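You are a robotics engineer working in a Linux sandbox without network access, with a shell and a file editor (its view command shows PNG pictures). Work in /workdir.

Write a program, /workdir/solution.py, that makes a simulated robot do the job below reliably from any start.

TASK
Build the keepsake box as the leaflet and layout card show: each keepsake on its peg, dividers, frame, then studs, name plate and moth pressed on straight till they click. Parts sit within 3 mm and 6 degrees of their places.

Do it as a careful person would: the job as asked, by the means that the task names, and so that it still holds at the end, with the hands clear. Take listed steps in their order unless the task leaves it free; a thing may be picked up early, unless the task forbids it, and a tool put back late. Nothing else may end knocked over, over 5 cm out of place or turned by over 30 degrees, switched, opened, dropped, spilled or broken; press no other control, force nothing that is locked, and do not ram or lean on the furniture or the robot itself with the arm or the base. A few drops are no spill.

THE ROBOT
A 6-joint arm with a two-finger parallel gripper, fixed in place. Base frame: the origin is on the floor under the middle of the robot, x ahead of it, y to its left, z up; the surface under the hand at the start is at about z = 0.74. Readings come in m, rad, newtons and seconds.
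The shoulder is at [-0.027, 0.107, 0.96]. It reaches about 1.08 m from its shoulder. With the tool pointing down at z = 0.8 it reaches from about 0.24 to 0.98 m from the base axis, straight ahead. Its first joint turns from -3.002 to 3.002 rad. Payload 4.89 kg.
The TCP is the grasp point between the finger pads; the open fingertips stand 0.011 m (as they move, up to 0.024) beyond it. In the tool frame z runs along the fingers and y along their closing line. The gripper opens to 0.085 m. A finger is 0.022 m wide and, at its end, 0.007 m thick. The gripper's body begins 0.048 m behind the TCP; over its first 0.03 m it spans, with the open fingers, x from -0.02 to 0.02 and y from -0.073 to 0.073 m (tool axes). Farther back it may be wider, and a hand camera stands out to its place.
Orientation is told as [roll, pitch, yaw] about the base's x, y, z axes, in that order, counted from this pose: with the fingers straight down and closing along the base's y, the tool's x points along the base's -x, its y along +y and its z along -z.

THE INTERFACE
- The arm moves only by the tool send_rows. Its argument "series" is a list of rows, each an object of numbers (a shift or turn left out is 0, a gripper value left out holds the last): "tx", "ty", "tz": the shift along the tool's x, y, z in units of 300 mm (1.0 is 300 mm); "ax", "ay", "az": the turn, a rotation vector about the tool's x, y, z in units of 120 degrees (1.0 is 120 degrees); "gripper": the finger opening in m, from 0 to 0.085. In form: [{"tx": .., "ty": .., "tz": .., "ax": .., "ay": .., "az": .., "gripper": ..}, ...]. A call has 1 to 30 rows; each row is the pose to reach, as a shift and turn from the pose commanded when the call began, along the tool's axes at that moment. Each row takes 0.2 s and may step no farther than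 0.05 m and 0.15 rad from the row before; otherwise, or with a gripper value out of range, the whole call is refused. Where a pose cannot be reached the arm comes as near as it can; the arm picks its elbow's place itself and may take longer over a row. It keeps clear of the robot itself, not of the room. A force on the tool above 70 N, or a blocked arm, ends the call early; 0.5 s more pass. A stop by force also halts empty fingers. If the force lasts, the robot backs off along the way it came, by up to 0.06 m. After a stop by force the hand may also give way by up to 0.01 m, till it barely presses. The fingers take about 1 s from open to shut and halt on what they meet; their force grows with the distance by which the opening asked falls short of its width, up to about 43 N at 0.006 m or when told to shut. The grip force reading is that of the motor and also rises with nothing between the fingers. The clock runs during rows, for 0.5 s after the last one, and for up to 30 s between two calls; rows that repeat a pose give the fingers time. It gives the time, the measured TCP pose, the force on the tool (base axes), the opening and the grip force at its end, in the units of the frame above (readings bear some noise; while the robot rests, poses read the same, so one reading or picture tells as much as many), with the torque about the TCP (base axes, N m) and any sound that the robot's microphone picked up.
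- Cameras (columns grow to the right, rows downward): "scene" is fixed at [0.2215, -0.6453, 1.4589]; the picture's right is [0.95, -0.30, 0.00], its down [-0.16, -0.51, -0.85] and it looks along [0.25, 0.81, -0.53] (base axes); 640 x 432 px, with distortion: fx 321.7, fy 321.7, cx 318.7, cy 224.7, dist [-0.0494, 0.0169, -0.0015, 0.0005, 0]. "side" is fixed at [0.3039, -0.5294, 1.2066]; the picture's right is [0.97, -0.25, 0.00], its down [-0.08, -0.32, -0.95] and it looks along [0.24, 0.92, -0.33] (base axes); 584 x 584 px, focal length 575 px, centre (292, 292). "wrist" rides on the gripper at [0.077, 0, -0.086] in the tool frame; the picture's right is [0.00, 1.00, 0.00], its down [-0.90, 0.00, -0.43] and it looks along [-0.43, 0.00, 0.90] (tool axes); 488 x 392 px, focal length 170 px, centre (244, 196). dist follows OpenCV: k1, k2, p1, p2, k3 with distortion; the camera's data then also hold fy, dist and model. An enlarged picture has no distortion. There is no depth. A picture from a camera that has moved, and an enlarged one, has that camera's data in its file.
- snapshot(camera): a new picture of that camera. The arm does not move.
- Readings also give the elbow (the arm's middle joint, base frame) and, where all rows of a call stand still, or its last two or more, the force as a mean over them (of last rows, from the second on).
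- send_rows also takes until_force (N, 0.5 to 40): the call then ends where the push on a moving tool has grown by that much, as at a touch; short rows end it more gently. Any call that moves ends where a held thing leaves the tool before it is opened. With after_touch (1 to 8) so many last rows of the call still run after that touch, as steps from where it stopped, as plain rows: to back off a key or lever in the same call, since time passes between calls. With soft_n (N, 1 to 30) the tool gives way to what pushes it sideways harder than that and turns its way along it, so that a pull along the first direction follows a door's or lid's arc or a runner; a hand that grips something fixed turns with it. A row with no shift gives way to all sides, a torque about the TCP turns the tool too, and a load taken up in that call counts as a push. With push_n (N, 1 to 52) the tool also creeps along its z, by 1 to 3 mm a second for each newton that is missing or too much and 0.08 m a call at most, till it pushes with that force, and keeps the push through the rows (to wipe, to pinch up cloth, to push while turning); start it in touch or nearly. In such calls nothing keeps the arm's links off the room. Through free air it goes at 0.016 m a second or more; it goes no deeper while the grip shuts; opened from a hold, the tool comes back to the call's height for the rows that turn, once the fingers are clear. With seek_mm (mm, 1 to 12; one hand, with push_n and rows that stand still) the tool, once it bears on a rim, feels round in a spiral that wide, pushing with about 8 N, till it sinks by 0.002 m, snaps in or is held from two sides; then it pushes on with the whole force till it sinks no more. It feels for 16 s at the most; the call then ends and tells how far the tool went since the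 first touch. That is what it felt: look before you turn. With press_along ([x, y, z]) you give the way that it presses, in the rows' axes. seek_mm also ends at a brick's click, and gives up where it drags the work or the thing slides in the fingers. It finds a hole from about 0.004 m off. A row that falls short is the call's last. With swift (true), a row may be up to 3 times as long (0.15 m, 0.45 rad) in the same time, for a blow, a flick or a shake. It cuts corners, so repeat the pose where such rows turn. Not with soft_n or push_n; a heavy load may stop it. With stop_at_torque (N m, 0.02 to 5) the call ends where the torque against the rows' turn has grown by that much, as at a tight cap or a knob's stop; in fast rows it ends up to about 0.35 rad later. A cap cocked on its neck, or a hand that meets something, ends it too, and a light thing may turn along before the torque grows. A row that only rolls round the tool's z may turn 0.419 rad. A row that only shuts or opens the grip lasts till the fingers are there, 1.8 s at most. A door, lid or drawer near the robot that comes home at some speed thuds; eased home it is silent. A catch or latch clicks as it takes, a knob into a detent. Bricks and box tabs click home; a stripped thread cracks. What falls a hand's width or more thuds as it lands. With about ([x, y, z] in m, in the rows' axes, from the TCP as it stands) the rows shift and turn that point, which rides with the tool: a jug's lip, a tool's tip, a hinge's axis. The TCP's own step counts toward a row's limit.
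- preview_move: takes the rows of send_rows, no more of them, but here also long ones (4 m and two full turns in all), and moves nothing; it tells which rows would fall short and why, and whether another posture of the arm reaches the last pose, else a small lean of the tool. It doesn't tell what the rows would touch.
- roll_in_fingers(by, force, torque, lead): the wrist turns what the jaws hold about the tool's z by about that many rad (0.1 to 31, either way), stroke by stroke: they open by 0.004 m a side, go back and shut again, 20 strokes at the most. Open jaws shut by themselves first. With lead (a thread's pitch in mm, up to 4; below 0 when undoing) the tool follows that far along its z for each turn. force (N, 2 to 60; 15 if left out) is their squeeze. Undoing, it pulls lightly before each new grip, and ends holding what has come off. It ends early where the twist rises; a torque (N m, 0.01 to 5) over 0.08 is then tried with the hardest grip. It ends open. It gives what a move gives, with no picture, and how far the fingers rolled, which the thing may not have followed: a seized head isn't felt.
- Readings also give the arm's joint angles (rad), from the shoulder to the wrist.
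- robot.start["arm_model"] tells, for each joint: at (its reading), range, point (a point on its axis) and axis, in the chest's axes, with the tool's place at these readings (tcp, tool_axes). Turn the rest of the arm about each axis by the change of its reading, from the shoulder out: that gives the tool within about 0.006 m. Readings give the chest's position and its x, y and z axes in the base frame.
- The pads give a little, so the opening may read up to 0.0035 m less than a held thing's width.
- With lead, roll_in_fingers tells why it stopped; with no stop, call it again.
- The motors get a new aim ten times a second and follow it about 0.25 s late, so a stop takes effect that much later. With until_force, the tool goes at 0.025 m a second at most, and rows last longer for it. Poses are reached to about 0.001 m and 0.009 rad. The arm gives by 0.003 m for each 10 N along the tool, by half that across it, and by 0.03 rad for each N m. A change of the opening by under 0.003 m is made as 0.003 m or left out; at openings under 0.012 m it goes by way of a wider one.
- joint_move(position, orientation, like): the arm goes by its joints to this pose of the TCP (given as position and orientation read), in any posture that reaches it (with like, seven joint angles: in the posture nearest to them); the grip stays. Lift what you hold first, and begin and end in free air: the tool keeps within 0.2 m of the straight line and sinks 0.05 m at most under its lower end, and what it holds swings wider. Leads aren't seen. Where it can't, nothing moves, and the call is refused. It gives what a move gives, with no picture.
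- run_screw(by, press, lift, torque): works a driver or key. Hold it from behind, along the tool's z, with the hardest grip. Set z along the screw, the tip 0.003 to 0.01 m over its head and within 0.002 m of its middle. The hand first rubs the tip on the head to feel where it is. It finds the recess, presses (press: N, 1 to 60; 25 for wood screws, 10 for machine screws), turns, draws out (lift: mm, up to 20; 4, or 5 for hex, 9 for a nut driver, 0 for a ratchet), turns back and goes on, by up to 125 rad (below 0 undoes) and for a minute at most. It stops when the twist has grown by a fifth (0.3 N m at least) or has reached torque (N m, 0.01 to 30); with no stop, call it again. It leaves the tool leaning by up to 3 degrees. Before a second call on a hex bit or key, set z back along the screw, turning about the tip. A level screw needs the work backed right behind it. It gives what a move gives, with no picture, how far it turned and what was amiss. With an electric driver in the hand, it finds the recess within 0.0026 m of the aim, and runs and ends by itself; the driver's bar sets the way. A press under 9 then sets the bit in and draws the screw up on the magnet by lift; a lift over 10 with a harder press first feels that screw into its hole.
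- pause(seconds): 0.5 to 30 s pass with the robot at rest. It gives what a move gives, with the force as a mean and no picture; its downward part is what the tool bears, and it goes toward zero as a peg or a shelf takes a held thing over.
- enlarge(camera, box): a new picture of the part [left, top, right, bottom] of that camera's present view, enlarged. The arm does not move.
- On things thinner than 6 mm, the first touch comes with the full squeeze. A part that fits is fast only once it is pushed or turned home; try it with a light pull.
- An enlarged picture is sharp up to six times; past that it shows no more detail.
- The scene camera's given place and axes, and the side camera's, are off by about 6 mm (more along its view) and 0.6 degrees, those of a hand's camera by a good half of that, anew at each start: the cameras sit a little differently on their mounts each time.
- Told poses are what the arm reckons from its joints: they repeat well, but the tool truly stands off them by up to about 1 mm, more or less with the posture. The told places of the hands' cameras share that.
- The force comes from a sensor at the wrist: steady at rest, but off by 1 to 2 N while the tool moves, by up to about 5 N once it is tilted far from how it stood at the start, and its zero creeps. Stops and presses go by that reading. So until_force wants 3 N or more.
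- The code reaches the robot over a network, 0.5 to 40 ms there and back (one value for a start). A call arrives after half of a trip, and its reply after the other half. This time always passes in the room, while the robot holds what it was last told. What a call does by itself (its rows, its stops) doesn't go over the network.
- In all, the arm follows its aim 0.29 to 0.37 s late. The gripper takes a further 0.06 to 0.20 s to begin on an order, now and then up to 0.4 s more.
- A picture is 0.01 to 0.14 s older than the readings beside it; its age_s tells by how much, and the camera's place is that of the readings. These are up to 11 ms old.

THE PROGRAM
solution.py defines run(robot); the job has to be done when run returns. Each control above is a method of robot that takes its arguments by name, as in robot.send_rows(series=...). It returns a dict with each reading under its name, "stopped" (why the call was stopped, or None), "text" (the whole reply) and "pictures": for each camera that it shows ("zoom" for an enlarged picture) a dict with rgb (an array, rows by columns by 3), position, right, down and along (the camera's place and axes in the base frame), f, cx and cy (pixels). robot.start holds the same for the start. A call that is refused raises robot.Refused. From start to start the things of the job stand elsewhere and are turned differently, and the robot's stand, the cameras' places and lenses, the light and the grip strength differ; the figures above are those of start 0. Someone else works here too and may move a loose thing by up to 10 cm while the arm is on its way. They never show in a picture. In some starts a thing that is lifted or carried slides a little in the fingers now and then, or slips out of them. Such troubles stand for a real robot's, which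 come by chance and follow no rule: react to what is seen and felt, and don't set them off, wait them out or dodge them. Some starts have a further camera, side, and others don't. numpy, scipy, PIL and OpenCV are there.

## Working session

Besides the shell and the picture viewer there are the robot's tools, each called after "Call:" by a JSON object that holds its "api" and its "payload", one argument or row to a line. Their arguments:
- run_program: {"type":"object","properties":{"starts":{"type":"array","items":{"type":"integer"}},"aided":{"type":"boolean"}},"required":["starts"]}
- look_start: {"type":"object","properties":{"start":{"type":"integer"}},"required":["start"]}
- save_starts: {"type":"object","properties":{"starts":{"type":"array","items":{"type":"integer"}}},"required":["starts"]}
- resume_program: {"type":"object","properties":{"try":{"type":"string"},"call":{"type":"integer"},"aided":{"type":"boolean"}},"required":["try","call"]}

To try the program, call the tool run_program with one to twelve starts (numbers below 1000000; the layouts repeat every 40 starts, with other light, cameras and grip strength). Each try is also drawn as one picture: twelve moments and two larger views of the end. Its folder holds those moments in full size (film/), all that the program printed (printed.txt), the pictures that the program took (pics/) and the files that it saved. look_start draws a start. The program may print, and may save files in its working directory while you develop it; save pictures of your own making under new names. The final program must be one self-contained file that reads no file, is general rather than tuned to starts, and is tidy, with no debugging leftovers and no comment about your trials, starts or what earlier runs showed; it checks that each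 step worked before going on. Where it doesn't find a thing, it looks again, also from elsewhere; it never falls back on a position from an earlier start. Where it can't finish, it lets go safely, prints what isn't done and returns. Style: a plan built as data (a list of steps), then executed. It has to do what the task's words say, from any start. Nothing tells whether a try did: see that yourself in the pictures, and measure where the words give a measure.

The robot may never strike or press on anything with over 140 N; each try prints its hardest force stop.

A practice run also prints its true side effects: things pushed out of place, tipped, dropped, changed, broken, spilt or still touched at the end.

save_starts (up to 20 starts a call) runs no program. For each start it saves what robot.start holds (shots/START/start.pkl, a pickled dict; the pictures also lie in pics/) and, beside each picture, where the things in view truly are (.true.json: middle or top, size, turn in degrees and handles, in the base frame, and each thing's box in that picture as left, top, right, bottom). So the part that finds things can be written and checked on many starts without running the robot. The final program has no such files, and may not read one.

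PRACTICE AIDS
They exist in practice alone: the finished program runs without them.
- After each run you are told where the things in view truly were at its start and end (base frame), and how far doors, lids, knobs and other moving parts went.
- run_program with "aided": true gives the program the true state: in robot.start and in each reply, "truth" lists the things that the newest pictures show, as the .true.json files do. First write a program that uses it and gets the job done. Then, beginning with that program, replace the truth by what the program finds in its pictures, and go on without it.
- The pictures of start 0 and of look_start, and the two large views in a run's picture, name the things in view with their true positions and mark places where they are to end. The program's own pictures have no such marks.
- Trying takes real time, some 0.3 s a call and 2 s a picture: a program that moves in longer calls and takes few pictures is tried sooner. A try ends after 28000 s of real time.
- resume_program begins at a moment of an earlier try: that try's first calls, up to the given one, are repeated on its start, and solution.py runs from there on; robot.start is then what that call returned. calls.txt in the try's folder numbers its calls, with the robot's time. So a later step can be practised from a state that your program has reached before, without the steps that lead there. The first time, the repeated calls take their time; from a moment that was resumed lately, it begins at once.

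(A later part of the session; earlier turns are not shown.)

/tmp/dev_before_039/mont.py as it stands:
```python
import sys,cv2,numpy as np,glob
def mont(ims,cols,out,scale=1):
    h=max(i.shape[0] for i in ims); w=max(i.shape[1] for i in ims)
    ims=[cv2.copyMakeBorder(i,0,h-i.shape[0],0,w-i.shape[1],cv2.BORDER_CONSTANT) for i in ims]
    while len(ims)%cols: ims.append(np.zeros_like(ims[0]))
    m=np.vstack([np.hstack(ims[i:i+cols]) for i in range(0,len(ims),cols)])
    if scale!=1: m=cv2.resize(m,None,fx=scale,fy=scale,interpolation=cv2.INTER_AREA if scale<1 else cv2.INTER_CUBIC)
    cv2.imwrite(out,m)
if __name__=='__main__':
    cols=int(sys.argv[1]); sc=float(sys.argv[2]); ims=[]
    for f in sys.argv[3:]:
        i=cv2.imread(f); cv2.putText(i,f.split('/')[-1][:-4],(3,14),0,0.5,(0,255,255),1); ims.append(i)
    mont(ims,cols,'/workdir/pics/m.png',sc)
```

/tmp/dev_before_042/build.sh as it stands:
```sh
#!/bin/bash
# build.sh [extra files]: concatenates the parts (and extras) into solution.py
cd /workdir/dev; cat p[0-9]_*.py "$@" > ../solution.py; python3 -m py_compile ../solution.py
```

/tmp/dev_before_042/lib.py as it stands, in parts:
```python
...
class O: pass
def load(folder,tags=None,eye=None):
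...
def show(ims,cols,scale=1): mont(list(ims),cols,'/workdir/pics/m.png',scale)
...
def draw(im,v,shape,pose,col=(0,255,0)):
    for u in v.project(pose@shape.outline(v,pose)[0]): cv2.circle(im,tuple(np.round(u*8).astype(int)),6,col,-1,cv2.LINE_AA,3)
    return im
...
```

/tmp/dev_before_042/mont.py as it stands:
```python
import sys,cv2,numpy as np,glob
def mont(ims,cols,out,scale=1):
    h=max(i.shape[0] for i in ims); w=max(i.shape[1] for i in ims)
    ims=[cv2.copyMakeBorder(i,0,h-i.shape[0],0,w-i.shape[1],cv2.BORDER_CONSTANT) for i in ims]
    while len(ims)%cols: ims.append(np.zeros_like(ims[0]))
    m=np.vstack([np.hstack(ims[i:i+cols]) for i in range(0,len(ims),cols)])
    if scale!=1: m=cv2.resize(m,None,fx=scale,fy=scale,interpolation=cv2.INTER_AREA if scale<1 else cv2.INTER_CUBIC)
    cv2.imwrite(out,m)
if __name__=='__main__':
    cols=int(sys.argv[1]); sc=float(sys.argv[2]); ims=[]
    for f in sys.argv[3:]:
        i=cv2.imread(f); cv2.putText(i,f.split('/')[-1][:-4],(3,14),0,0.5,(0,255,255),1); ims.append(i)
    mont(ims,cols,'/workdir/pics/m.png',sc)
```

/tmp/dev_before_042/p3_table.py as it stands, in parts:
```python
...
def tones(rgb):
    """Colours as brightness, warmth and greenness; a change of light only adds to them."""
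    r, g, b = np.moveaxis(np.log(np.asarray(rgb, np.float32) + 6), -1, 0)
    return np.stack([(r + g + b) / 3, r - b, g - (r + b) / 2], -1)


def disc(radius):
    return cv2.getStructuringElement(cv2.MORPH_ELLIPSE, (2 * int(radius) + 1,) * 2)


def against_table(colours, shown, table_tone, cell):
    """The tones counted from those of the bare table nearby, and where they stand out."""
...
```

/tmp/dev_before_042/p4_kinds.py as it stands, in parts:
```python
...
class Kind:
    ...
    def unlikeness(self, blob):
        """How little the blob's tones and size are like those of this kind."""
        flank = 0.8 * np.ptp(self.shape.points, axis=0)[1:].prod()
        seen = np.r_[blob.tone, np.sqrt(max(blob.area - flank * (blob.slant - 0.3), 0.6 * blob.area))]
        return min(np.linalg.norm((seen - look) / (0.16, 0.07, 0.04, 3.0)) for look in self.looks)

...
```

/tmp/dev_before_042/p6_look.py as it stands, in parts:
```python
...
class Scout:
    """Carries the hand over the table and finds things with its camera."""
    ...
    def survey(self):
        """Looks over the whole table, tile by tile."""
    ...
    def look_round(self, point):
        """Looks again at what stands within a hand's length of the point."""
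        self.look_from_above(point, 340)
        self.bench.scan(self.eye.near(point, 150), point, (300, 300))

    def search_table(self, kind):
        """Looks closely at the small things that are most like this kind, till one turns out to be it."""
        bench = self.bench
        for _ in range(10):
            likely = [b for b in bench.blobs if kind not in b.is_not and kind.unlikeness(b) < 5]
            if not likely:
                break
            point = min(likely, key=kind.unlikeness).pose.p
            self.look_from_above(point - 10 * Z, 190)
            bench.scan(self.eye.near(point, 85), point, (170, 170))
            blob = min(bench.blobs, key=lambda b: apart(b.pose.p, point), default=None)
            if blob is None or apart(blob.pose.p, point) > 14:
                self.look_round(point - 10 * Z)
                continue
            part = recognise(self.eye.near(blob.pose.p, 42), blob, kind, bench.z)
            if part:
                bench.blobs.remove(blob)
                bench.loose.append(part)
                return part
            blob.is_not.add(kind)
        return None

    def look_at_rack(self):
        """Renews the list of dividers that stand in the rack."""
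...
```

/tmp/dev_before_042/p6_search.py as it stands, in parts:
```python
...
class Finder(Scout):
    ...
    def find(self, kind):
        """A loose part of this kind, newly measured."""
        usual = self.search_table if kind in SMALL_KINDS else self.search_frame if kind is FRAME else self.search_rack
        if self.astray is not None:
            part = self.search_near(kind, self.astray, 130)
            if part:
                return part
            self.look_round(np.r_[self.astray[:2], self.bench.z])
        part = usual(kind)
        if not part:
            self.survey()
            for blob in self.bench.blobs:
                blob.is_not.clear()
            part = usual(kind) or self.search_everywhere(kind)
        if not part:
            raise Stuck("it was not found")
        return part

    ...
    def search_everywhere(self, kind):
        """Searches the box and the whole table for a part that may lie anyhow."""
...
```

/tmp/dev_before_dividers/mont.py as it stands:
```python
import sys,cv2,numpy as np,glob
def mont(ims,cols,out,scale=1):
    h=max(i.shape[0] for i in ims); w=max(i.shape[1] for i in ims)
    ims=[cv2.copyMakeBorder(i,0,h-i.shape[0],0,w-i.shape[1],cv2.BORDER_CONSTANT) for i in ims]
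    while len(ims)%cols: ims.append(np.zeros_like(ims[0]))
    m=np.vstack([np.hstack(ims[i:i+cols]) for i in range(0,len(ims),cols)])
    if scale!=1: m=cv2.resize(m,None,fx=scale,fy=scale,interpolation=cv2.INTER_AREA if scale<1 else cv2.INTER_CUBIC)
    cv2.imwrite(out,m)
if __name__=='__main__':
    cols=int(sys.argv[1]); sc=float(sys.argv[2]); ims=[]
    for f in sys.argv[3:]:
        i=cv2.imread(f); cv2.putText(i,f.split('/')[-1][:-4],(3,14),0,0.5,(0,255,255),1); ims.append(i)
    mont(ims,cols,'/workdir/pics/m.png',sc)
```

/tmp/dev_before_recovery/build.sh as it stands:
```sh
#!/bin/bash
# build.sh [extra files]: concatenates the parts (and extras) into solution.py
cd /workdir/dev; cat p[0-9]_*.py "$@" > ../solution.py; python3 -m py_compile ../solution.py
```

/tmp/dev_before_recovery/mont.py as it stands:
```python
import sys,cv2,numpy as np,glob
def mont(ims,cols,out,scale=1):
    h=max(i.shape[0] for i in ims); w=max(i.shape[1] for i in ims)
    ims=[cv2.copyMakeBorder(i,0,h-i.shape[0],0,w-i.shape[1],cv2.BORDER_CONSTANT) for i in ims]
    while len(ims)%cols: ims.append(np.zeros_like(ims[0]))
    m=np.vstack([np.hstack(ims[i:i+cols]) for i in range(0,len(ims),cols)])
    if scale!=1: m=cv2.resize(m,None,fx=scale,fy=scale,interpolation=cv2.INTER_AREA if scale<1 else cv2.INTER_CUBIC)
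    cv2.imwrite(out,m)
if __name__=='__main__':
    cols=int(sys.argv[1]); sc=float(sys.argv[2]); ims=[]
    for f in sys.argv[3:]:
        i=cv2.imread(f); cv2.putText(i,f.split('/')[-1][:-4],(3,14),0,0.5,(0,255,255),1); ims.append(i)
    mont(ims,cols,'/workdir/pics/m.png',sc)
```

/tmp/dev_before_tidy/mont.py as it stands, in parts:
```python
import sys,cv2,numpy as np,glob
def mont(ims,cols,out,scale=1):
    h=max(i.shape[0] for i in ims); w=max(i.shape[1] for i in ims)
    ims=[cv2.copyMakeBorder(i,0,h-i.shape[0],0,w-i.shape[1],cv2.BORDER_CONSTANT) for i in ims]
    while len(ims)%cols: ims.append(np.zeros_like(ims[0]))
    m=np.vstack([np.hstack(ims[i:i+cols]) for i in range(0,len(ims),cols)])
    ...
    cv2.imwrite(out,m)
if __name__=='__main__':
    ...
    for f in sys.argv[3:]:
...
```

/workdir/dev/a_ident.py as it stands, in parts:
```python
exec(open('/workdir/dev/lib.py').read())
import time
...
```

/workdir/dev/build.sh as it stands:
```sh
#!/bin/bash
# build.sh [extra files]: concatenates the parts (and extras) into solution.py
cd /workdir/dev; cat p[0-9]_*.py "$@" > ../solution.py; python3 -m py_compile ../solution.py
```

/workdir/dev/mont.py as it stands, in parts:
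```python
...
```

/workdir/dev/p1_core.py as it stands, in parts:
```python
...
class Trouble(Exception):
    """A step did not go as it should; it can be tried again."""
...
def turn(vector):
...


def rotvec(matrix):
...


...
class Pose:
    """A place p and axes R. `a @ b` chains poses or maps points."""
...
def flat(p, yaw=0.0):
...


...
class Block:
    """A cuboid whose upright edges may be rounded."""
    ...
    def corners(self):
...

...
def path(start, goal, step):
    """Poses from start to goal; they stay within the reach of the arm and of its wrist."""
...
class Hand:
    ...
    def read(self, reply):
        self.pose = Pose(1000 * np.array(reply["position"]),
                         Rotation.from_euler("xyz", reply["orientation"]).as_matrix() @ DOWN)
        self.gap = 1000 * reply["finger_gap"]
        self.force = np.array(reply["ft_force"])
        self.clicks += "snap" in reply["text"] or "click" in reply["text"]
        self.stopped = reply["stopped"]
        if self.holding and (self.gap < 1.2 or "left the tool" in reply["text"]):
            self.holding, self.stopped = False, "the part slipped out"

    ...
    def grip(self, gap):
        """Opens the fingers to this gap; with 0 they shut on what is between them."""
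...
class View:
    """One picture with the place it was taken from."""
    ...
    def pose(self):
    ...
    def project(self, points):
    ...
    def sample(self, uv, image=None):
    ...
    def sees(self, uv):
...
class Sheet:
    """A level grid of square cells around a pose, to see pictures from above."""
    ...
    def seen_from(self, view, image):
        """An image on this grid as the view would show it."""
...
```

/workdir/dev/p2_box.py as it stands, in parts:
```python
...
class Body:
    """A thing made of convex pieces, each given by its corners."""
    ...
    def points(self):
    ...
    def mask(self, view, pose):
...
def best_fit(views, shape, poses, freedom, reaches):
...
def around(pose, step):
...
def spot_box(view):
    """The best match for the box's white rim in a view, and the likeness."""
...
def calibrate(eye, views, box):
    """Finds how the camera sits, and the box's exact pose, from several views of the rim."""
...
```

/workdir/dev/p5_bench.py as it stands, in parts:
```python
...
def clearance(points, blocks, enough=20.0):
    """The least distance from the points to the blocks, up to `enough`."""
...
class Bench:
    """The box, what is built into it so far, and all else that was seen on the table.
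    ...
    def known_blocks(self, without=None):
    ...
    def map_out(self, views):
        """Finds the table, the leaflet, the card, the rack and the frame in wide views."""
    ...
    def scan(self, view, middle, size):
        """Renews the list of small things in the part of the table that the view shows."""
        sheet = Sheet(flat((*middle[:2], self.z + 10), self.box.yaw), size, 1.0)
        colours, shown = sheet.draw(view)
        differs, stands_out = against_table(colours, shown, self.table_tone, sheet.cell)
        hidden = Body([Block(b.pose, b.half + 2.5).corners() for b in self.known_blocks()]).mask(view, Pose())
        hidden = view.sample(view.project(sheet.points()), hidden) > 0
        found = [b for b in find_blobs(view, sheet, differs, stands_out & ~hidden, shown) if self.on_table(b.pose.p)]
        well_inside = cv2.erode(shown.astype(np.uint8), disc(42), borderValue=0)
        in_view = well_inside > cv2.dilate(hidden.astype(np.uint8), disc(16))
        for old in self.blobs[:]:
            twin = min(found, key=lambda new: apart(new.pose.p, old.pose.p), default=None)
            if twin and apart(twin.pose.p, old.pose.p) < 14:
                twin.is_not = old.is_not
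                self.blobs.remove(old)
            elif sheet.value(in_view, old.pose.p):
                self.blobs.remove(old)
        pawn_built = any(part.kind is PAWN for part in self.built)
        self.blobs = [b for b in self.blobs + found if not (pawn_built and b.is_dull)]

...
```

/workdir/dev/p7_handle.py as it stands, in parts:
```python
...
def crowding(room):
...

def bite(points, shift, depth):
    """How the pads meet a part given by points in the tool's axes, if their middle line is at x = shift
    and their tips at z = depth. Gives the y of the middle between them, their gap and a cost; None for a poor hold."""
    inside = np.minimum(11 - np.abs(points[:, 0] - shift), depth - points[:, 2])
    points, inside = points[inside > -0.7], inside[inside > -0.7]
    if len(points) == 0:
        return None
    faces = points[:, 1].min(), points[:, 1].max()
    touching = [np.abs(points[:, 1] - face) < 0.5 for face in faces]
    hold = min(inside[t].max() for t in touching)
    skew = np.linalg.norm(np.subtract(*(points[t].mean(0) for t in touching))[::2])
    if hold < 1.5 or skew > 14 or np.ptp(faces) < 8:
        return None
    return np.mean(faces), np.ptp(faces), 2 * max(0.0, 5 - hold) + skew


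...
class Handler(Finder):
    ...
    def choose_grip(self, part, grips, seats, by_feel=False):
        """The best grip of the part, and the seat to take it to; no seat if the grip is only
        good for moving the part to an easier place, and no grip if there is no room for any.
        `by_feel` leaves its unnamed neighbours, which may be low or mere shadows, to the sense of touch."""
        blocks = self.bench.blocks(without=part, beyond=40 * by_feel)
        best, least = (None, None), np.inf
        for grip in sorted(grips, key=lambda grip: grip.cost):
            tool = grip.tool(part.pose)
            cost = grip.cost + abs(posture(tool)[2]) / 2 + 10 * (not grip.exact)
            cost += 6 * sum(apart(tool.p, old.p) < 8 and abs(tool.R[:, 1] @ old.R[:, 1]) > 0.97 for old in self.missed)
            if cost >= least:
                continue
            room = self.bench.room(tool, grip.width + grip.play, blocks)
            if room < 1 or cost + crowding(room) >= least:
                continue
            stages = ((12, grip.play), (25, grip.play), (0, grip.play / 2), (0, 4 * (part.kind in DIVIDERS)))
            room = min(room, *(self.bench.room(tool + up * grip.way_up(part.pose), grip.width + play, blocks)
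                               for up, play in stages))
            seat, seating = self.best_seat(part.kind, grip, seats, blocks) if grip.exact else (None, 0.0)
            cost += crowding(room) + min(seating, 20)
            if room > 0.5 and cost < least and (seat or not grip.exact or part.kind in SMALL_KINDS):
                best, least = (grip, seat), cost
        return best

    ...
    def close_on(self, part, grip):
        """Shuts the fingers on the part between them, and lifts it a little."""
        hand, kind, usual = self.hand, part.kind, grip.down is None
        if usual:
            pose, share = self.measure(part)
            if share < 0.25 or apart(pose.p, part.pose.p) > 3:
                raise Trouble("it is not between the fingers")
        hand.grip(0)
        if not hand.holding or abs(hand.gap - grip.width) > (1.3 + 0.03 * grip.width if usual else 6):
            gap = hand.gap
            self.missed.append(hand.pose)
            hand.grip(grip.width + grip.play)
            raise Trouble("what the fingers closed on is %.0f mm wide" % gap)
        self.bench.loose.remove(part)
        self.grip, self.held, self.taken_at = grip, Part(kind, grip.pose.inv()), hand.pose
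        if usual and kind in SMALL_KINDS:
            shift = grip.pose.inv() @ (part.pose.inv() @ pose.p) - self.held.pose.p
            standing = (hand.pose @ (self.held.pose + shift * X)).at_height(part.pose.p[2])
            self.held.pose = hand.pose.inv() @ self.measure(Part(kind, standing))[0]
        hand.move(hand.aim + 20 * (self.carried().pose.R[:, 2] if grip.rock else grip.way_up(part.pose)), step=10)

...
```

View /workdir/pics/m.png

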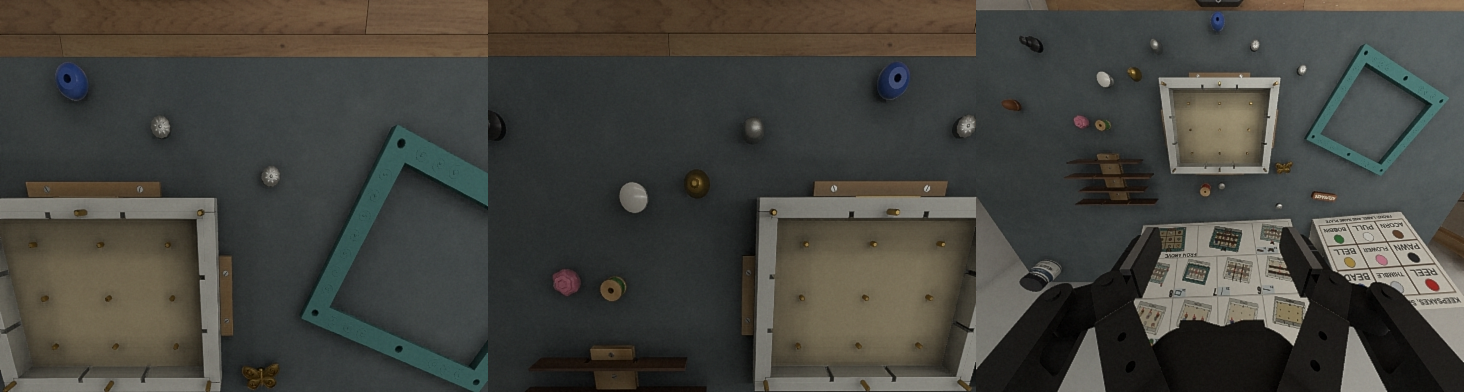

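```bash
cd /workdir && sed -n '/^def overview/,$p' dev/p3_table.py; cat > dev/rp.py <<'EOF'
# offline replay of get_bearings + survey from the pics/ of any run
exec(open('/workdir/dev/lib.py').read())
def pics(run): return sorted((int(os.path.basename(f).split('_')[0]),f) for f in glob.glob(f'/workdir/runs/{run}/pics/*.json') if ('zoom' in f or 'wrist' in f) and not os.path.basename(f).startswith('000') and 'true' not in f)
def mkview(n,f,eye,gap=85):
    d=json.load(open(f)); d['rgb']=cv2.imread(f[:-4]+'png')[...,::-1].copy(); h=O()
    h.pose=Pose(1000*np.array(d['position']),turn(rotvec(np.array([d['right'],d['down'],d['along']]).T)))@CAMERA.inv(); h.gap=gap
    v=View(d,h,eye); v.n=n; v.tag='zoom' if 'zoom' in f else 'wide'; return v
def replay(run):
    P=pics(run); kinds=''.join('z' if 'zoom' in f else 'w' for _,f in P); i=kinds.index('wzzzzzzzzw'); eye=O(); eye.error=Pose()
    V=[mkview(*p,eye) for p in P[i:i+29]]
    box,_=spot_box(V[0]); box,share=best_fit([V[1]],BOX_RIM,around(box,6),STAY_LEVEL,(7,4,2)); box=flat((*box.p[:2],TABLE),box.yaw+np.pi*(box.R[:,1]@box.p<0))
    box=calibrate(eye,V[2:9],box); view=V[9]
    ring=view.project(box@np.array(list(product(range(-150,151,5),(-130,130),(0,)))))
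    s=Scout.__new__(Scout); s.eye=eye; s.held=None; B=s.bench=Bench(box,np.median(tones(view.sample(ring)[view.sees(ring)]),axis=0))
    s.tiles=V[10:26:2]; s.wides=V[11:26:2]; B.map_out(s.wides); s.look_all_round=lambda *a:V[26:29]
    if B.rack: s.look_at_rack()
    for v,(x,y) in zip(s.tiles,TILES): B.scan(v,box@(x,y,10),TILE)
    return s
EOF
cat > /tmp/r25.py <<'EOF'
exec(open('/workdir/dev/rp.py').read())
s=replay('046_start25'); B=s.bench
for b in B.blobs: print(B.box.inv()@b.pose.p,b.size,min(SMALL_KINDS,key=lambda k:k.unlikeness(b)).name)
sheet=Sheet(flat((B.box@(-135,-60,10)),B.box.yaw),TILE,1.0); c,sh=sheet.draw(s.tiles[0]); d,so=against_table(c,sh,B.table_tone,1.0)
m=cv2.morphologyEx(so.astype(np.uint8),cv2.MORPH_CLOSE,disc(2.5))
show([c[...,::-1].astype(np.uint8),np.dstack([so*255,m*255,m*255]).astype(np.uint8),np.dstack([B.bare*255,B.top*255,B.top*0]).astype(np.uint8)],3)
EOF
time python3 /tmp/r25.py
```

```text
def overview(sheet, views, table_tone):
    """Joins views: where bare table was seen, and the tones in the nearest view."""
    points = sheet.points()
    bare, nearest, joined = np.zeros(points.shape[:2], np.uint8), np.inf, 0
    for view in views:
        colours, shown = sheet.draw(view)
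        differs, stands_out = against_table(colours, shown, table_tone, sheet.cell)
        bare |= cv2.morphologyEx((shown & ~stands_out).astype(np.uint8), cv2.MORPH_OPEN, disc(3))
        distance = np.linalg.norm(points - view.pose.p, axis=2) + 1e4 * ~shown
        joined = np.where((distance < nearest)[..., None], differs, joined)
        nearest = np.minimum(nearest, distance)
    _, labels, stats, _ = cv2.connectedComponentsWithStats(bare)
    return bare & (stats[labels, cv2.CC_STAT_AREA] * sheet.cell ** 2 > 10000), joined


def find_boards(sheet, bare, differs):
    """The leaflet and the card: long straight feet of big pale things that face the robot."""
    depth = int(60 / sheet.cell)
    hides = cv2.dilate(bare, np.ones((depth, 1)), anchor=(0, 0)) == 0
    pale = cv2.dilate(differs[..., 0], np.ones((6, 1)), anchor=(0, 0)) > 0.3
    rows, columns = np.nonzero((bare[:-1] > 0) & hides[1:] & pale[1:])
    feet = sheet.point(columns, rows)
    feet = feet[np.abs((sheet.pose.inv() @ feet)[:, 1] - 150) < 150]
    boards = []
    while len(feet):
        lines = [flat(p, sheet.pose.yaw + a * DEG) for p in feet[::10] for a in range(-36, 37)]
        line = max(lines, key=lambda line: (np.abs((feet - line.p) @ line.R[:, 1]) < 3).sum())
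        x, y, _ = (line.inv() @ feet).T
        run = np.sort(x[np.abs(y) < 5])
        run = max(np.split(run, 1 + np.flatnonzero(np.diff(run) > 40)), key=len)
        if len(run) * sheet.cell < 120:
            break
        feet = feet[(np.abs(y) > 12) | (x < run[0]) | (x > run[-1])]
        ends = (run[0] - 5, run[-1] + 5)
        boards += [block(ends, (0, 300), (-25, 0)).moved(line @ Pose(R=turn(BOARD_SLOPE * X))),
                   block(ends, (0, 200), (0, 4)).moved(line)]
    return boards


def frame_pattern(x, y):
    out = np.maximum(np.abs(x) - 111, np.abs(y) - 91)
    return np.where((out < 14) & (out > -40), (out < 0) & (out > -22), np.nan)


def rack_pattern(x, y):
    slot = np.abs(y[..., None] - RACK_SLOTS).min(-1) < 4
    base = (np.abs(x) < 22) & (np.abs(y) < 66)
    return np.where((np.abs(x) < 78) & (np.abs(y) < 85), np.where(base, 1, 0.8 * slot), np.nan)


def tealness(differs):
    return np.clip(-differs[..., 1], 0, 0.3) * (differs[..., 2] > 0.1)


[-160.12 -107.52   10.  ] [15.74 14.49] stud
[ -66.03 -144.62   10.  ] [14.83 14.69] stud
[-276.45  164.13   10.  ] [66.33 25.4 ] name plate
[-160.51  194.1    10.  ] [17.09 15.22] thimble
[-154.19   86.17   10.  ] [41.79 30.12] moth
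[ 34.94 143.26  10.  ] [34.27 28.54] reel
[ -2.7  134.73  10.  ] [18.37 14.81] thimble
[297.56 -15.17  10.  ] [30.33 27.2 ] flower
[428.13 -47.93  10.  ] [25.08 23.92] acorn
[ 341.97 -145.41   10.  ] [24.7 21.3] pawn
[295.91  89.48  10.  ] [13.37  9.62] pawn
[252.07  -8.93  10.  ] [31.36 23.6 ] bobbin
[222.89 -90.47  10.  ] [26.24 25.57] pull
[ 165.26 -101.31   10.  ] [24.73 23.75] bell
[ 116.62 -141.98   10.  ] [19.07 15.62] thimble
real	0m5.615s
user	0m5.530s
sys	0m0.190s
```

View /workdir/pics/m.png

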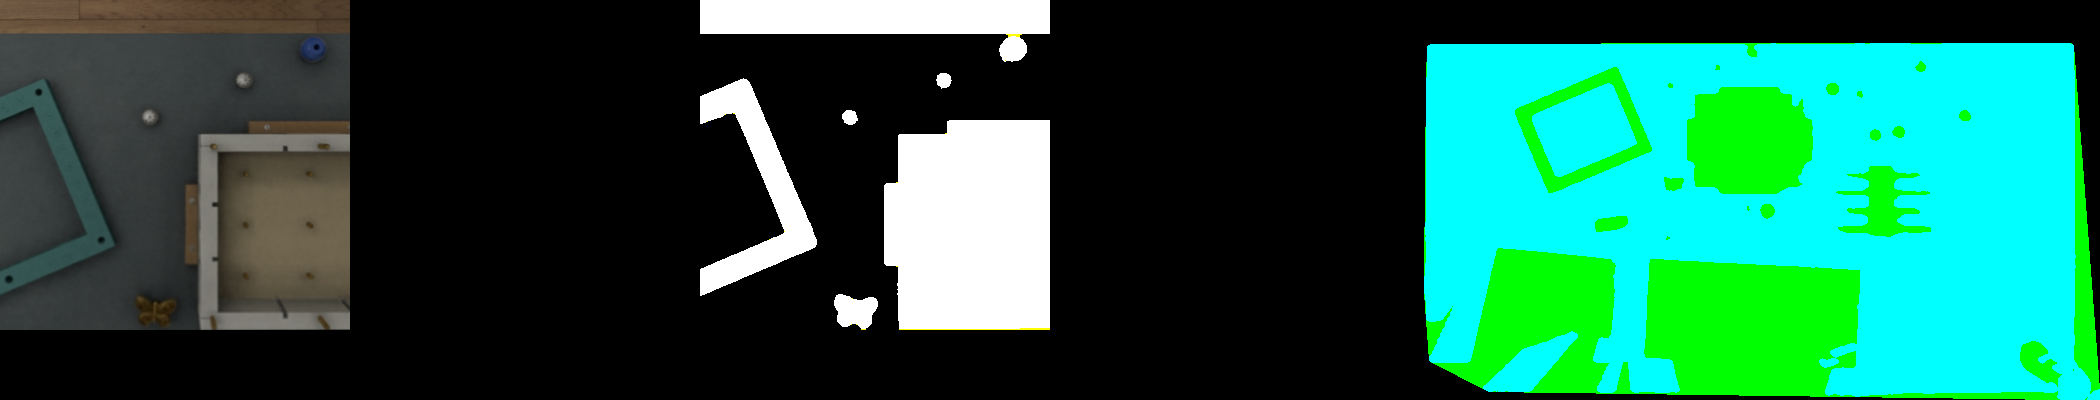

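```bash
cd /workdir && python3 - <<'EOF'
def sub(f,a,b):
    s=open(f).read(); assert s.count(a)==1,(f,a,s.count(a)); open(f,'w').write(s.replace(a,b))
sub('dev/p5_bench.py','''        hidden = Body([Block(b.pose, b.half + 2.5).corners() for b in self.known_blocks()]).mask(view, Pose())
        hidden = view.sample(view.project(sheet.points()), hidden) > 0
''','''        known = Body([Block(b.pose, b.half + 2.5).corners() for b in self.known_blocks()]).mask(view, Pose())
        table = self.sheet.seen_from(view, cv2.erode(self.top, disc(2)))
        hidden = view.sample(view.project(sheet.points()), known | (1 - table)) > 0
''')
sub('dev/p6_look.py','''    def search_table(self, kind):
''','''    def look_between_tiles(self):
        """Looks over the whole table again, from other places than the survey does."""
        for x, y in product(range(-480, 481, 240), (-110, 130)):
            self.look_round(self.bench.box @ (x, y, 0))

    def search_table(self, kind):
''')
sub('dev/p6_search.py','''        if not part:
            self.survey()
            for blob in self.bench.blobs:
                blob.is_not.clear()
            part = usual(kind) or self.search_everywhere(kind)
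        if not part:
''','''        for look_again in (self.survey, self.look_between_tiles):
            if not part:
                look_again()
                for blob in self.bench.blobs:
                    blob.is_not.clear()
                part = usual(kind)
        part = part or self.search_everywhere(kind)
        if not part:
''')
EOF
sed -n 1,150p dev/p2_box.py
cat > /tmp/r25.py <<'EOF'
exec(open('/workdir/dev/rp.py').read())
from scipy.optimize import linear_sum_assignment as lsa
K=list(SMALL_KINDS)+[STUD]*3
for run in sorted(glob.glob('/workdir/runs/04[016]_*')):
    run=run.split('/')[-1]
    try: s=replay(run)
    except Exception as e: print(run,repr(e)); continue
    B=s.bench; C=np.array([[min(k.unlikeness(b),9) for b in B.blobs] for k in K]); i,j=lsa(C)
    print(run,len(B.blobs),'worst',[(K[a].name,round(C[a,b],1)) for a,b in zip(i,j) if C[a,b]>2.5],'missing',[K[a].name for a in range(15) if a not in i],'extra',[(B.box.inv()@b.pose.p)[:2].round().tolist() for n,b in enumerate(B.blobs) if n not in j])
EOF
time python3 /tmp/r25.py | sed 's/np.float64//g'
```

```text
# ---------------------------------------------------------------- fitting shapes to pictures

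class Wire:
    """Straight edges of a thing, each as (from, to, outward direction)."""

    def __init__(self, lines, key=None, pitch=4.0):
        self.key = key
        rows = []
        for a, b, out in lines:
            a, b = np.array(a, float), np.array(b, float)
            count = max(3, int(np.linalg.norm(b - a) / pitch))
            rows += [(a + (b - a) * t, unit(b - a), out) for t in (np.arange(count) + 0.5) / count]
        self.points, self.tangents, self.outward = np.array(rows, float).transpose(1, 0, 2)

    def outline(self, view, pose):
        """Points on its edges, and their outward normals in the picture."""
        uv = view.project(pose @ self.points)
        along = unit(view.project(pose @ (self.points + 0.1 * self.tangents)) - uv)
        normals = along[:, ::-1] * (1, -1)
        outward = view.project(pose @ (self.points + 0.1 * self.outward)) - uv
        return self.points, normals * np.sign((normals * outward).sum(1, keepdims=True))


class Body:
    """A thing made of convex pieces, each given by its corners."""

    def __init__(self, pieces, key=None, pitch=1.0, above=-1.0):
        self.pieces, self.key, self.pitch, self.above = [np.array(p, float) for p in pieces], key, pitch, above

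    @cached_property
    def points(self):
        return np.vstack(self.pieces)

    @cached_property
    def skin(self):
        """Points about a mm apart all over its surface."""
        points = []
        for a, b, c in np.vstack([piece[ConvexHull(piece).simplices] for piece in self.pieces]):
            n = int(np.linalg.norm([b - a, c - b, a - c], axis=1).max()) + 1
            points += [a + (i * (b - a) + j * (c - a)) / n for i in range(n + 1) for j in range(n + 1 - i)]
        return np.array(points)[np.unique(np.round(np.array(points) / 1.2), axis=0, return_index=True)[1]]

    def hulls(self, view, pose):
        for piece in self.pieces:
            uv = np.clip(view.project(pose @ piece), -3e3, 3e3).astype(np.float32)
            ring = cv2.convexHull(uv, returnPoints=False)[:, 0]
            yield piece[ring], uv[ring]

    def mask(self, view, pose):
        mask = np.zeros(view.open.shape, np.uint8)
        for _, uv in self.hulls(view, pose):
            cv2.fillConvexPoly(mask, np.round(uv * 8).astype(np.int32), 1, shift=3)
        return mask

    def outline(self, view, pose):
        """Points on its silhouette, and their outward normals in the picture."""
        points, normals = [], []
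        for corners, uv in self.hulls(view, pose):
            sides = np.roll(uv, -1, 0) - uv
            run = np.r_[0, np.cumsum(np.linalg.norm(sides, axis=1))]
            at = np.arange(0, run[-1], self.pitch * view.scale(pose.p))
            i = np.searchsorted(run, at, "right") - 1
            t = ((at - run[i]) / (run[i + 1] - run[i]))[:, None]
            points.append(corners[i] * (1 - t) + np.roll(corners, -1, 0)[i] * t)
            normals.append(unit(sides[i])[:, ::-1] * (1, -1))
        points, normals = np.vstack(points), np.vstack(normals)
        outer = view.sample(view.project(pose @ points) + 1.6 * normals, self.mask(view, pose)) == 0
        outer &= points[:, 2] > self.above
        return points[outer], normals[outer]


def rectangle(hx, hy, z, sign=1, trim=0.0):
    """A level rectangle's sides; with sign -1 the thing lies outside it."""
    return ([((trim - hx, s * hy, z), (hx - trim, s * hy, z), sign * s * Y) for s in (-1, 1)] +
            [((s * hx, trim - hy, z), (s * hx, hy - trim, z), sign * s * X) for s in (-1, 1)])


def prism(plan, zs):
    return [(x, y, z) for x, y in plan for z in zs]


def lathe(profile, lobes=0.0, **options):
    """A round body from its (radius, height) pairs; six lobes may stand out by a share of the radius."""
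    rings = [[r * (1 + lobes * (z > 0) * np.cos(6 * a)) * level(a) + z * Z for a in np.arange(48) * np.pi / 24]
             for r, z in profile]
    return Body([np.vstack(pair) for pair in zip(rings, rings[1:])], **options)


def nudged(pose, change):
    """The pose shifted by change[:3] and turned about itself by change[3:] in hundredths."""
    return Pose(pose.p + change[:3], turn(change[3:] / 100) @ pose.R)


class Match:
    """The edges that one view shows near a shape's outline."""

    def __init__(self, view, shape, pose, reach):
        points, normals = shape.outline(view, pose)
        self.view, self.scale = view, view.scale(pose.p)
        edges, seen, good = view.edges(view.project(pose @ points), normals,
                                       max(reach * self.scale, 1.5), shape.key)
        self.points, self.normals, self.edges = points[good], normals[good], edges[good]
        self.seen = seen.sum()

    def misses(self, pose):
        """How far the edges lie outside the outline, in mm."""
        return ((self.edges - self.view.project(pose @ self.points)) * self.normals).sum(1) / self.scale


def solve(misses, count, scale):
    """Gauss-Newton steps from zero in which misses well over the scale count little."""
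    x = np.zeros(count)
    base = misses(x)
    slopes = np.array([misses(0.01 * e) - base for e in np.eye(count)]).T / 0.01
    for soft in (4, 2, 1, 1, 1):
        weighted = slopes.T / (1 + (base / (soft * scale)) ** 2)
        x -= np.linalg.solve(weighted @ slopes + 0.02 * np.eye(count), weighted @ base + 0.02 * x)
        base = misses(x)
    return x


def fit(views, shape, pose, freedom, reaches):
    """Lays the shape's outline on the edges in the views. `freedom` holds the changes
    allowed, one a row. Gives the pose and the share of the visible outline that fits."""
    for reach in reaches:
        matches = [Match(view, shape, pose, reach) for view in views]
        if sum(len(m.points) for m in matches) < 8:
            return pose, 0.0
        change = solve(lambda x: np.concatenate([m.misses(nudged(pose, x @ freedom)) for m in matches]),
                       len(freedom), reach / 5)
        pose = nudged(pose, change @ freedom)
    close = sum((np.abs(m.misses(pose)) < max(0.5, 0.7 / m.scale)).sum() for m in matches)
    return pose, close / sum(m.seen for m in matches)


def best_fit(views, shape, poses, freedom, reaches):
    return max((fit(views, shape, pose, freedom, reaches) for pose in poses), key=lambda found: found[1])


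def fine_fit(view, shape, pose, freedom, spread=2):
    """Fits from several starts along the line of sight, where inner edges could mislead."""
    ahead = level(bearing(pose.p - view.pose.p))
    return best_fit([view], shape, [pose + k * ahead for k in sorted(range(-spread, spread + 1), key=abs)],
                    freedom, (1.2, 0.7, 0.7))


def around(pose, step):
    return [pose + pose.R @ (x, y, 0) for x, y in product((0, -step, step), repeat=2)]


040_start163 16 worst [] missing [] extra [[296.0, 90.0]]
040_start174 15 worst [] missing [] extra []
041_start160 15 worst [] missing [] extra []
041_start165 15 worst [] missing [] extra []
041_start167 15 worst [] missing [] extra []
041_start168 16 worst [] missing [] extra [[227.0, 89.0]]
041_start170 16 worst [] missing [] extra [[229.0, 88.0]]
041_start172 16 worst [('reel', (2.5))] missing [] extra [[295.0, 91.0]]
041_start173 15 worst [] missing [] extra []
041_start177 15 worst [('reel', (2.6))] missing [] extra []
046_start20 ValueError('substring not found')
046_start21 16 worst [] missing [] extra [[228.0, 89.0]]
046_start22 15 worst [] missing [] extra []
046_start23 16 worst [('bead', (2.8))] missing [] extra [[297.0, 93.0]]
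046_start24 16 worst [] missing [] extra [[297.0, 88.0]]
046_start25 16 worst [] missing [] extra [[296.0, 89.0]]
046_start26 15 worst [] missing [] extra []
046_start27 16 worst [] missing [] extra [[-138.0, 297.0]]
046_start28 16 worst [] missing [] extra [[296.0, 90.0]]
046_start29 16 worst [] missing [] extra [[295.0, 90.0]]
real	1m33.642s
user	1m30.736s
sys	0m1.758s
```

```bash
cd /workdir && cat > /tmp/r28.py <<'EOF'
exec(open('/workdir/dev/rp.py').read())
for run,box,lo,hi in (('046_start28',(477,407),480,760),('046_start29',(619,478),130,260),('046_start26',(618,478),520,800)):
    B=flat((*box,740),-45*DEG); out=[]
    for n,f in pics(run):
        d=json.load(open(f)); T=Pose(1000*np.array(d['position']),turn(rotvec(np.array([d['right'],d['down'],d['along']]).T)))@CAMERA.inv()
        q=B.inv()@T.p
        if lo<=n<=hi: out.append('%d:%d,%d,%d'%(n,*q) if q[2]<140 else '.')
    print(run,' '.join(out))
EOF
python3 /tmp/r28.py
```

```text
046_start28 . . 486:-280,7,64 491:-281,8,25 497:0,-81,96 504:2,-79,108 . 509:-179,186,104 510:-179,186,104 512:-175,167,66 517:-175,168,25 519:-175,168,25 524:-102,82,106 525:-102,82,106 532:-100,78,121 . 545:-5,215,102 546:-5,215,102 548:-5,196,64 553:-5,196,25 555:-5,196,25 560:102,84,106 561:102,84,106 569:99,79,121 . 582:-94,145,103 583:-94,145,103 585:-93,126,65 590:-93,127,25 592:-93,127,25 599:-106,-82,107 600:-106,-82,107 606:-101,-81,121 . 617:-262,227,102 618:-262,227,102 621:-279,221,64 626:-279,222,25 . . . . . . 643:-259,228,102 644:-259,228,102 647:-278,222,65 652:-279,222,24 . . . 663:-260,228,103 664:-260,228,103 667:-279,222,64 672:-279,221,25 . . . 682:-259,228,103 683:-259,228,103 686:-278,221,65 690:-278,221,24 693:-278,221,24 700:106,-82,106 701:106,-82,106 706:99,-80,121 . 717:-240,146,100 718:-240,146,100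 720:-233,127,62 726:-234,127,25 728:-234,127,25 735:27,-81,106 736:27,-81,106 743:0,-80,121 . 755:-385,129,101 756:-385,130,101 758:-376,112,62
046_start29 . 133:250,-73,102 134:250,-73,102 137:241,-91,63 142:240,-93,25 145:240,-93,25 149:63,60,64 150:63,60,64 157:63,49,76 . . . 165:314,233,67 . . . . . . 184:364,212,67 189:366,212,27 . . . . . . 206:365,212,67 210:366,212,26 . . . . . . 226:367,211,67 232:367,212,27 234:367,212,27 . . . . . 254:245,19,102 256:196,28,102 258:137,27,102 260:179,63,102
046_start26 521:-114,-155,65 526:-115,-155,25 528:-114,-156,25 534:-103,86,107 535:-103,86,107 542:-100,78,121 . 556:-409,42,103 557:-409,42,103 559:-402,26,65 562:-402,25,25 564:-402,25,25 570:103,88,106 571:103,88,106 579:100,81,121 . 592:71,219,125 593:71,219,125 595:64,179,67 600:63,179,26 602:63,178,27 . . . . . 621:268,17,102 623:219,27,103 625:160,27,103 627:203,63,102 . 633:214,10,65 638:214,9,25 640:213,9,24 647:-103,-81,105 648:-103,-81,105 655:-97,-80,121 . . . 671:-429,173,68 676:-430,174,28 678:-430,174,28 . . 693:-408,31,104 695:-448,2,104 697:-488,-40,103 699:-485,14,103 . 704:-438,-13,65 709:-436,-13,25 711:-436,-13,25 718:107,-78,106 719:107,-78,106 728:99,-81,120 729:99,-81,120 . . . . . . . . . 760:-348,167,124 761:-348,167,124 763:-335,130,63 768:-335,130,25 770:-335,130,25 776:-27,-80,105 777:-27,-80,105 786:0,-80,120 . 797:-142,153,102 798:-142,153,102 800:-139,134,63
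```

```bash
cd /workdir && cat > dev/pv.py <<'EOF'
# pv.py cols scale RUN:START:n1,n2 : pictures by their number in pics/
import cv2,sys,glob
sys.path.insert(0,'/workdir/dev')
from mont import mont
ims=[]
for a in sys.argv[3:]:
    r,s,ids=a.split(':')
    for i in ids.split(','):
        im=cv2.imread(glob.glob(f'/workdir/runs/{r}_start{s}/pics/{int(i):03d}_*.png')[0]); cv2.putText(im,f'{s}:{i}',(3,22),0,0.8,(0,255,255),2); ims.append(im)
mont(ims,int(sys.argv[1]),'/workdir/pics/m.png',float(sys.argv[2]))
EOF
python3 dev/pv.py 4 0.75 046:28:621,626,652,690 046:29:184,189,210,232 046:26:719,728,729,655
```

```text
(no output)
```

View /workdir/pics/m.png

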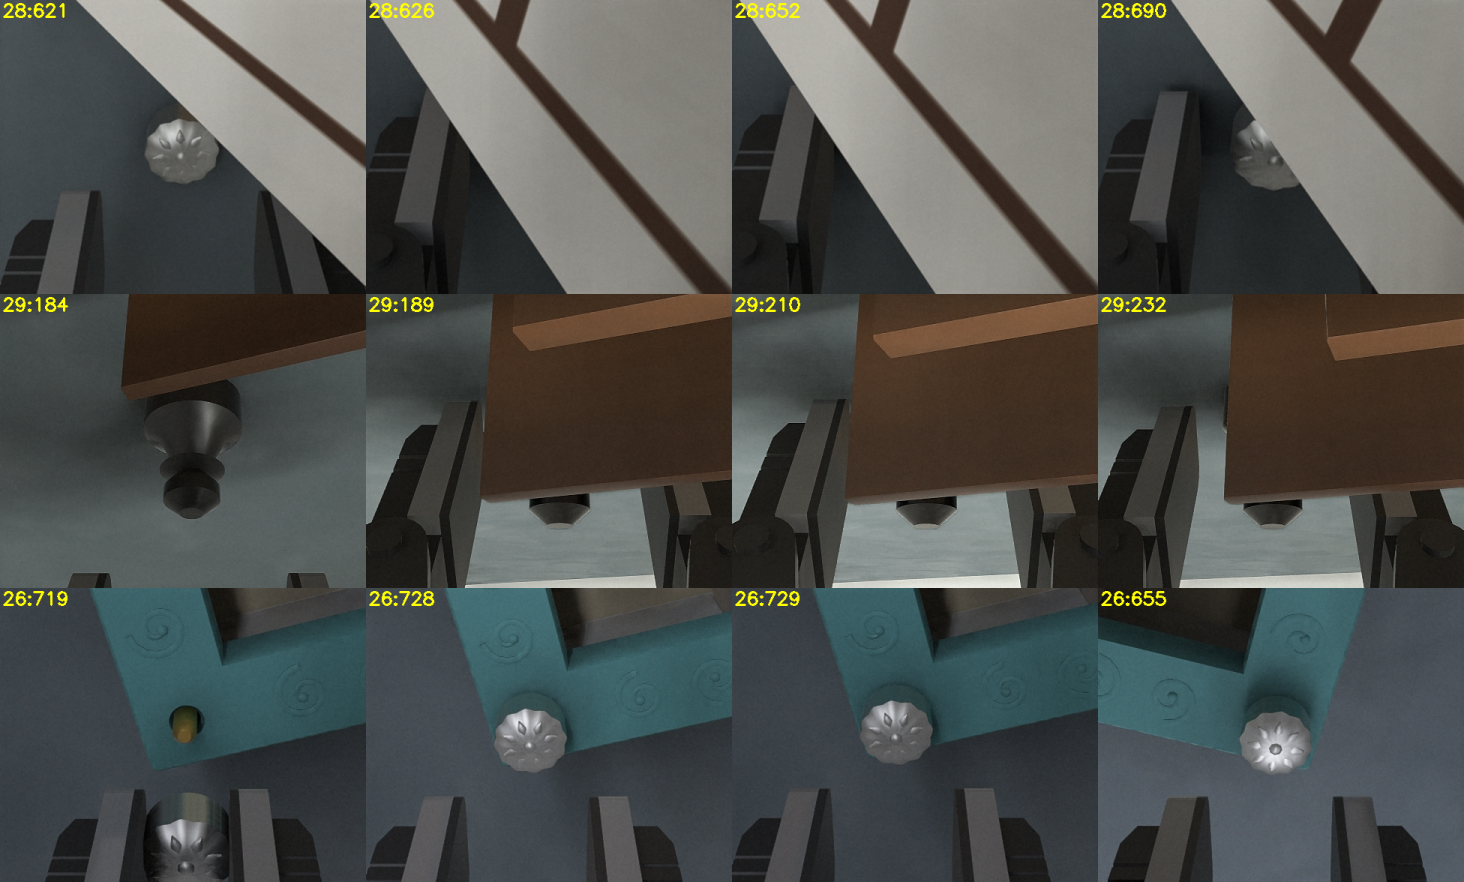

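```bash
cd /workdir && python3 - <<'EOF'
def sub(f,a,b):
    s=open(f).read(); assert s.count(a)==1,(f,a,s.count(a)); open(f,'w').write(s.replace(a,b))
sub('dev/p7_handle.py','''def bite(points, shift, depth):
''','''def concealment(part, tool, blocks):
    """The cost of having something between the camera and a small part."""
    if part.kind not in SMALL_KINDS:
        return 0.0
    return 2 * (5 - max(0.0, clearance(np.linspace(part.middle, tool @ CAMERA.p, 40)[8:], blocks, 5)))


def bite(points, shift, depth):
''')
sub('dev/p7_handle.py','''            cost += crowding(room) + min(seating, 20)
''','''            cost += crowding(room) + min(seating, 20) + (grip.down is None) * concealment(part, tool, blocks)
''')
sub('dev/p7_handle.py','''                raise Trouble("it is not between the fingers")
''','''                self.missed.append(hand.pose)
                raise Trouble("it is not between the fingers")
''')
EOF
python3 - <<'EOF'
import glob,re,collections,numpy as np
D=collections.defaultdict(list)
for f in glob.glob('/workdir/runs/03[4-9]_*/log.txt')+glob.glob('/workdir/runs/041_*/log.txt'):
    for l in open(f):
        m=re.search(r'fit v\d+ (\S+) (\S+) share ([\d.]+)',l)
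        if m and m[1].split('<')[0] in('measure','aim_at_tip','check_hold','rest_on_rim','lay_on_pins','search_frame','find_box'):
            v=re.search(r'fit v(\d+)',l)[1]; D[m[1],m[2]].append((f,v,float(m[3])))
for k,v in sorted(D.items()):
    best={}
    for f,n,s in v: best[f,n]=max(best.get((f,n),0),s)
    a=np.sort(list(best.values())); 
    if np.percentile(a,10)<0.55: print(k,len(a),'lowest',a[:6],'p10 %.2f med %.2f'%(np.percentile(a,10),np.median(a)))
EOF
```

```text
('check_hold<aim_at_tip', 'MOTH') 46 lowest [0.38 0.4  0.44 0.44 0.45 0.46] p10 0.46 med 0.61
('check_hold<aim_at_tip', 'PLATE') 46 lowest [0.39 0.41 0.41 0.41 0.45 0.48] p10 0.46 med 0.64
('find_box<get_bearings', 'BOX_RIM') 56 lowest [0.   0.   0.04 0.06 0.14 0.18] p10 0.19 med 0.92
('lay_on_pins<attempt', 'FRAME') 71 lowest [0.43 0.43 0.45 0.52 0.54 0.54] p10 0.54 med 0.61
('measure<close_on', 'FRAME') 73 lowest [0.3  0.32 0.33 0.34 0.35 0.36] p10 0.36 med 0.45
('measure<close_on', 'LONG') 144 lowest [0.05 0.09 0.1  0.12 0.13 0.14] p10 0.32 med 0.49
('measure<close_on', 'MOTH') 116 lowest [0.43 0.44 0.48 0.5  0.5  0.5 ] p10 0.54 med 0.71
('measure<close_on', 'None') 77 lowest [0.23 0.25 0.31 0.31 0.31 0.32] p10 0.35 med 0.61
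('measure<close_on', 'SHORT') 132 lowest [0.11 0.2  0.2  0.23 0.28 0.28] p10 0.36 med 0.50
('measure<confirm', 'FRAME') 52 lowest [0.   0.03 0.04 0.1  0.11 0.12] p10 0.12 med 0.48
('measure<confirm', 'None') 11 lowest [0.07 0.07 0.09 0.11 0.14 0.16] p10 0.07 med 0.16
('measure<pick', 'FRAME') 73 lowest [0.34 0.35 0.35 0.36 0.37 0.37] p10 0.37 med 0.47
('measure<pick', 'LONG') 158 lowest [0.19 0.2  0.23 0.24 0.25 0.25] p10 0.36 med 0.54
('measure<pick', 'None') 106 lowest [0.15 0.27 0.32 0.38 0.41 0.41] p10 0.52 med 0.72
('measure<pick', 'SHORT') 146 lowest [0.   0.16 0.18 0.19 0.22 0.23] p10 0.37 med 0.52
('measure<regrip', 'LONG') 17 lowest [0.3  0.31 0.42 0.43 0.51 0.52] p10 0.38 med 0.62
('measure<regrip', 'None') 4 lowest [0.26 0.27 0.34 0.43] p10 0.26 med 0.31
('measure<regrip', 'SHORT') 15 lowest [0.3  0.32 0.44 0.52 0.52 0.53] p10 0.37 med 0.61
('rest_on_rim<slide_into_grooves', 'BOX_RIM') 358 lowest [0.   0.   0.   0.   0.04 0.04] p10 0.09 med 0.78
```

```bash
cd /workdir && for f in runs/03[4-9]_*/log.txt runs/041_*/log.txt; do echo -n "$(echo $f | cut -d/ -f2 | sed 's/_start/:/') $(grep 'measure<confirm \(FRAME\|None\)' $f | sed 's/.*fit v\([0-9]*\) .*share \([0-9.]*\).*/v\1=\2/' | tr '\n' ' ')| "; done; echo; grep -h "TROUBLE" runs/03[456]_*/log.txt | sed 's/^\[[0-9|]*\] //' | cut -c1-70 | sort | uniq -c;  grep -h "measure<confirm STUD" runs/03[4-9]_*/log.txt runs/041_*/log.txt | sed 's/.*share \([0-9.]*\).*/\1/' | sort -n | head -20 | tr '\n' ' '
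```

```text
034:53 v173=0.52 | 034:54 v185=0.52 | 034:55 v166=0.49 | 034:56 v205=0.48 | 034:57 v167=0.57 | 034:59 v172=0.43 | 035:40 v190=0.46 | 035:41 v178=0.46 | 035:42 v155=0.57 | 035:44 v215=0.47 | 035:45 v175=0.52 | 035:48 v189=0.49 | 036:83 v193=0.48 | 036:86 v162=0.55 | 036:87 v195=0.44 | 036:89 v157=0.56 | 036:90 v166=0.53 | 036:91 v171=0.51 | 036:92 v159=0.47 | 036:98 v173=0.45 | 037:120 v406=0.47 | 037:124 v416=0.46 | 037:128 v566=0.58 | 037:133 v276=0.49 | 037:136 | 037:139 v299=0.48 | 038:121 | 038:125 v439=0.41 | 038:129 v353=0.44 | 038:134 v1762=0.15 v1762=0.23 v1772=0.12 v1772=0.11 v1790=0.12 v1790=0.07 v1799=0.03 v1799=0.07 v1808=0.04 v1808=0.09 v1824=0.00 v1824=0.14 v1833=0.12 v1833=0.16 v1842=0.12 v1842=0.17 v1862=0.12 v1862=0.21 v1872=0.10 v1872=0.17 v1883=0.11 v1883=0.19 | 038:137 v313=0.49 | 038:138 v214=0.50 | 039:122 v325=0.47 | 039:123 v212=0.54 | 039:126 v267=0.55 | 039:127 v260=0.52 | 039:130 v254=0.42 | 039:131 | 039:132 | 039:135 v288=0.54 | 041:160 v305=0.52 | 041:165 | 041:167 v297=0.51 | 041:168 v326=0.49 | 041:170 | 041:172 v291=0.50 | 041:173 v367=0.46 | 041:177 v248=0.51 | 
      2 !! TROUBLE in check_hold it slid in the fingers
      2 !! TROUBLE in confirm it is not seen in its place
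      1 !! TROUBLE in free_hand a move was stopped: stopped in row 1: the held
      2 !! TROUBLE in free_hand a move was stopped: stopped in row 3: the held
      1 !! TROUBLE in lower a move was stopped: the part slipped out
      6 !! TROUBLE in pick a move was stopped: the part slipped out
      7 !! TROUBLE in pick it is no longer where it was seen
      2 !! TROUBLE in rest_on_rim it does not span the box
      1 !! TROUBLE in thread_on it does not go on
     12 !! TROUBLE in travel a move was stopped: the part slipped out
0.19 0.22 0.25 0.25 0.27 0.33 0.34 0.40 0.42 0.43 0.43 0.48 0.48 0.49 0.50 0.52 0.53 0.53 0.57 0.57 
```

```bash
cd /workdir && awk 'length>120' dev/p[0-9]_*.py; bash dev/build.sh shim.py; df -h /workdir | tail -1
```

```text
/dev/vda        252G  6.8G   75G   9% /
```

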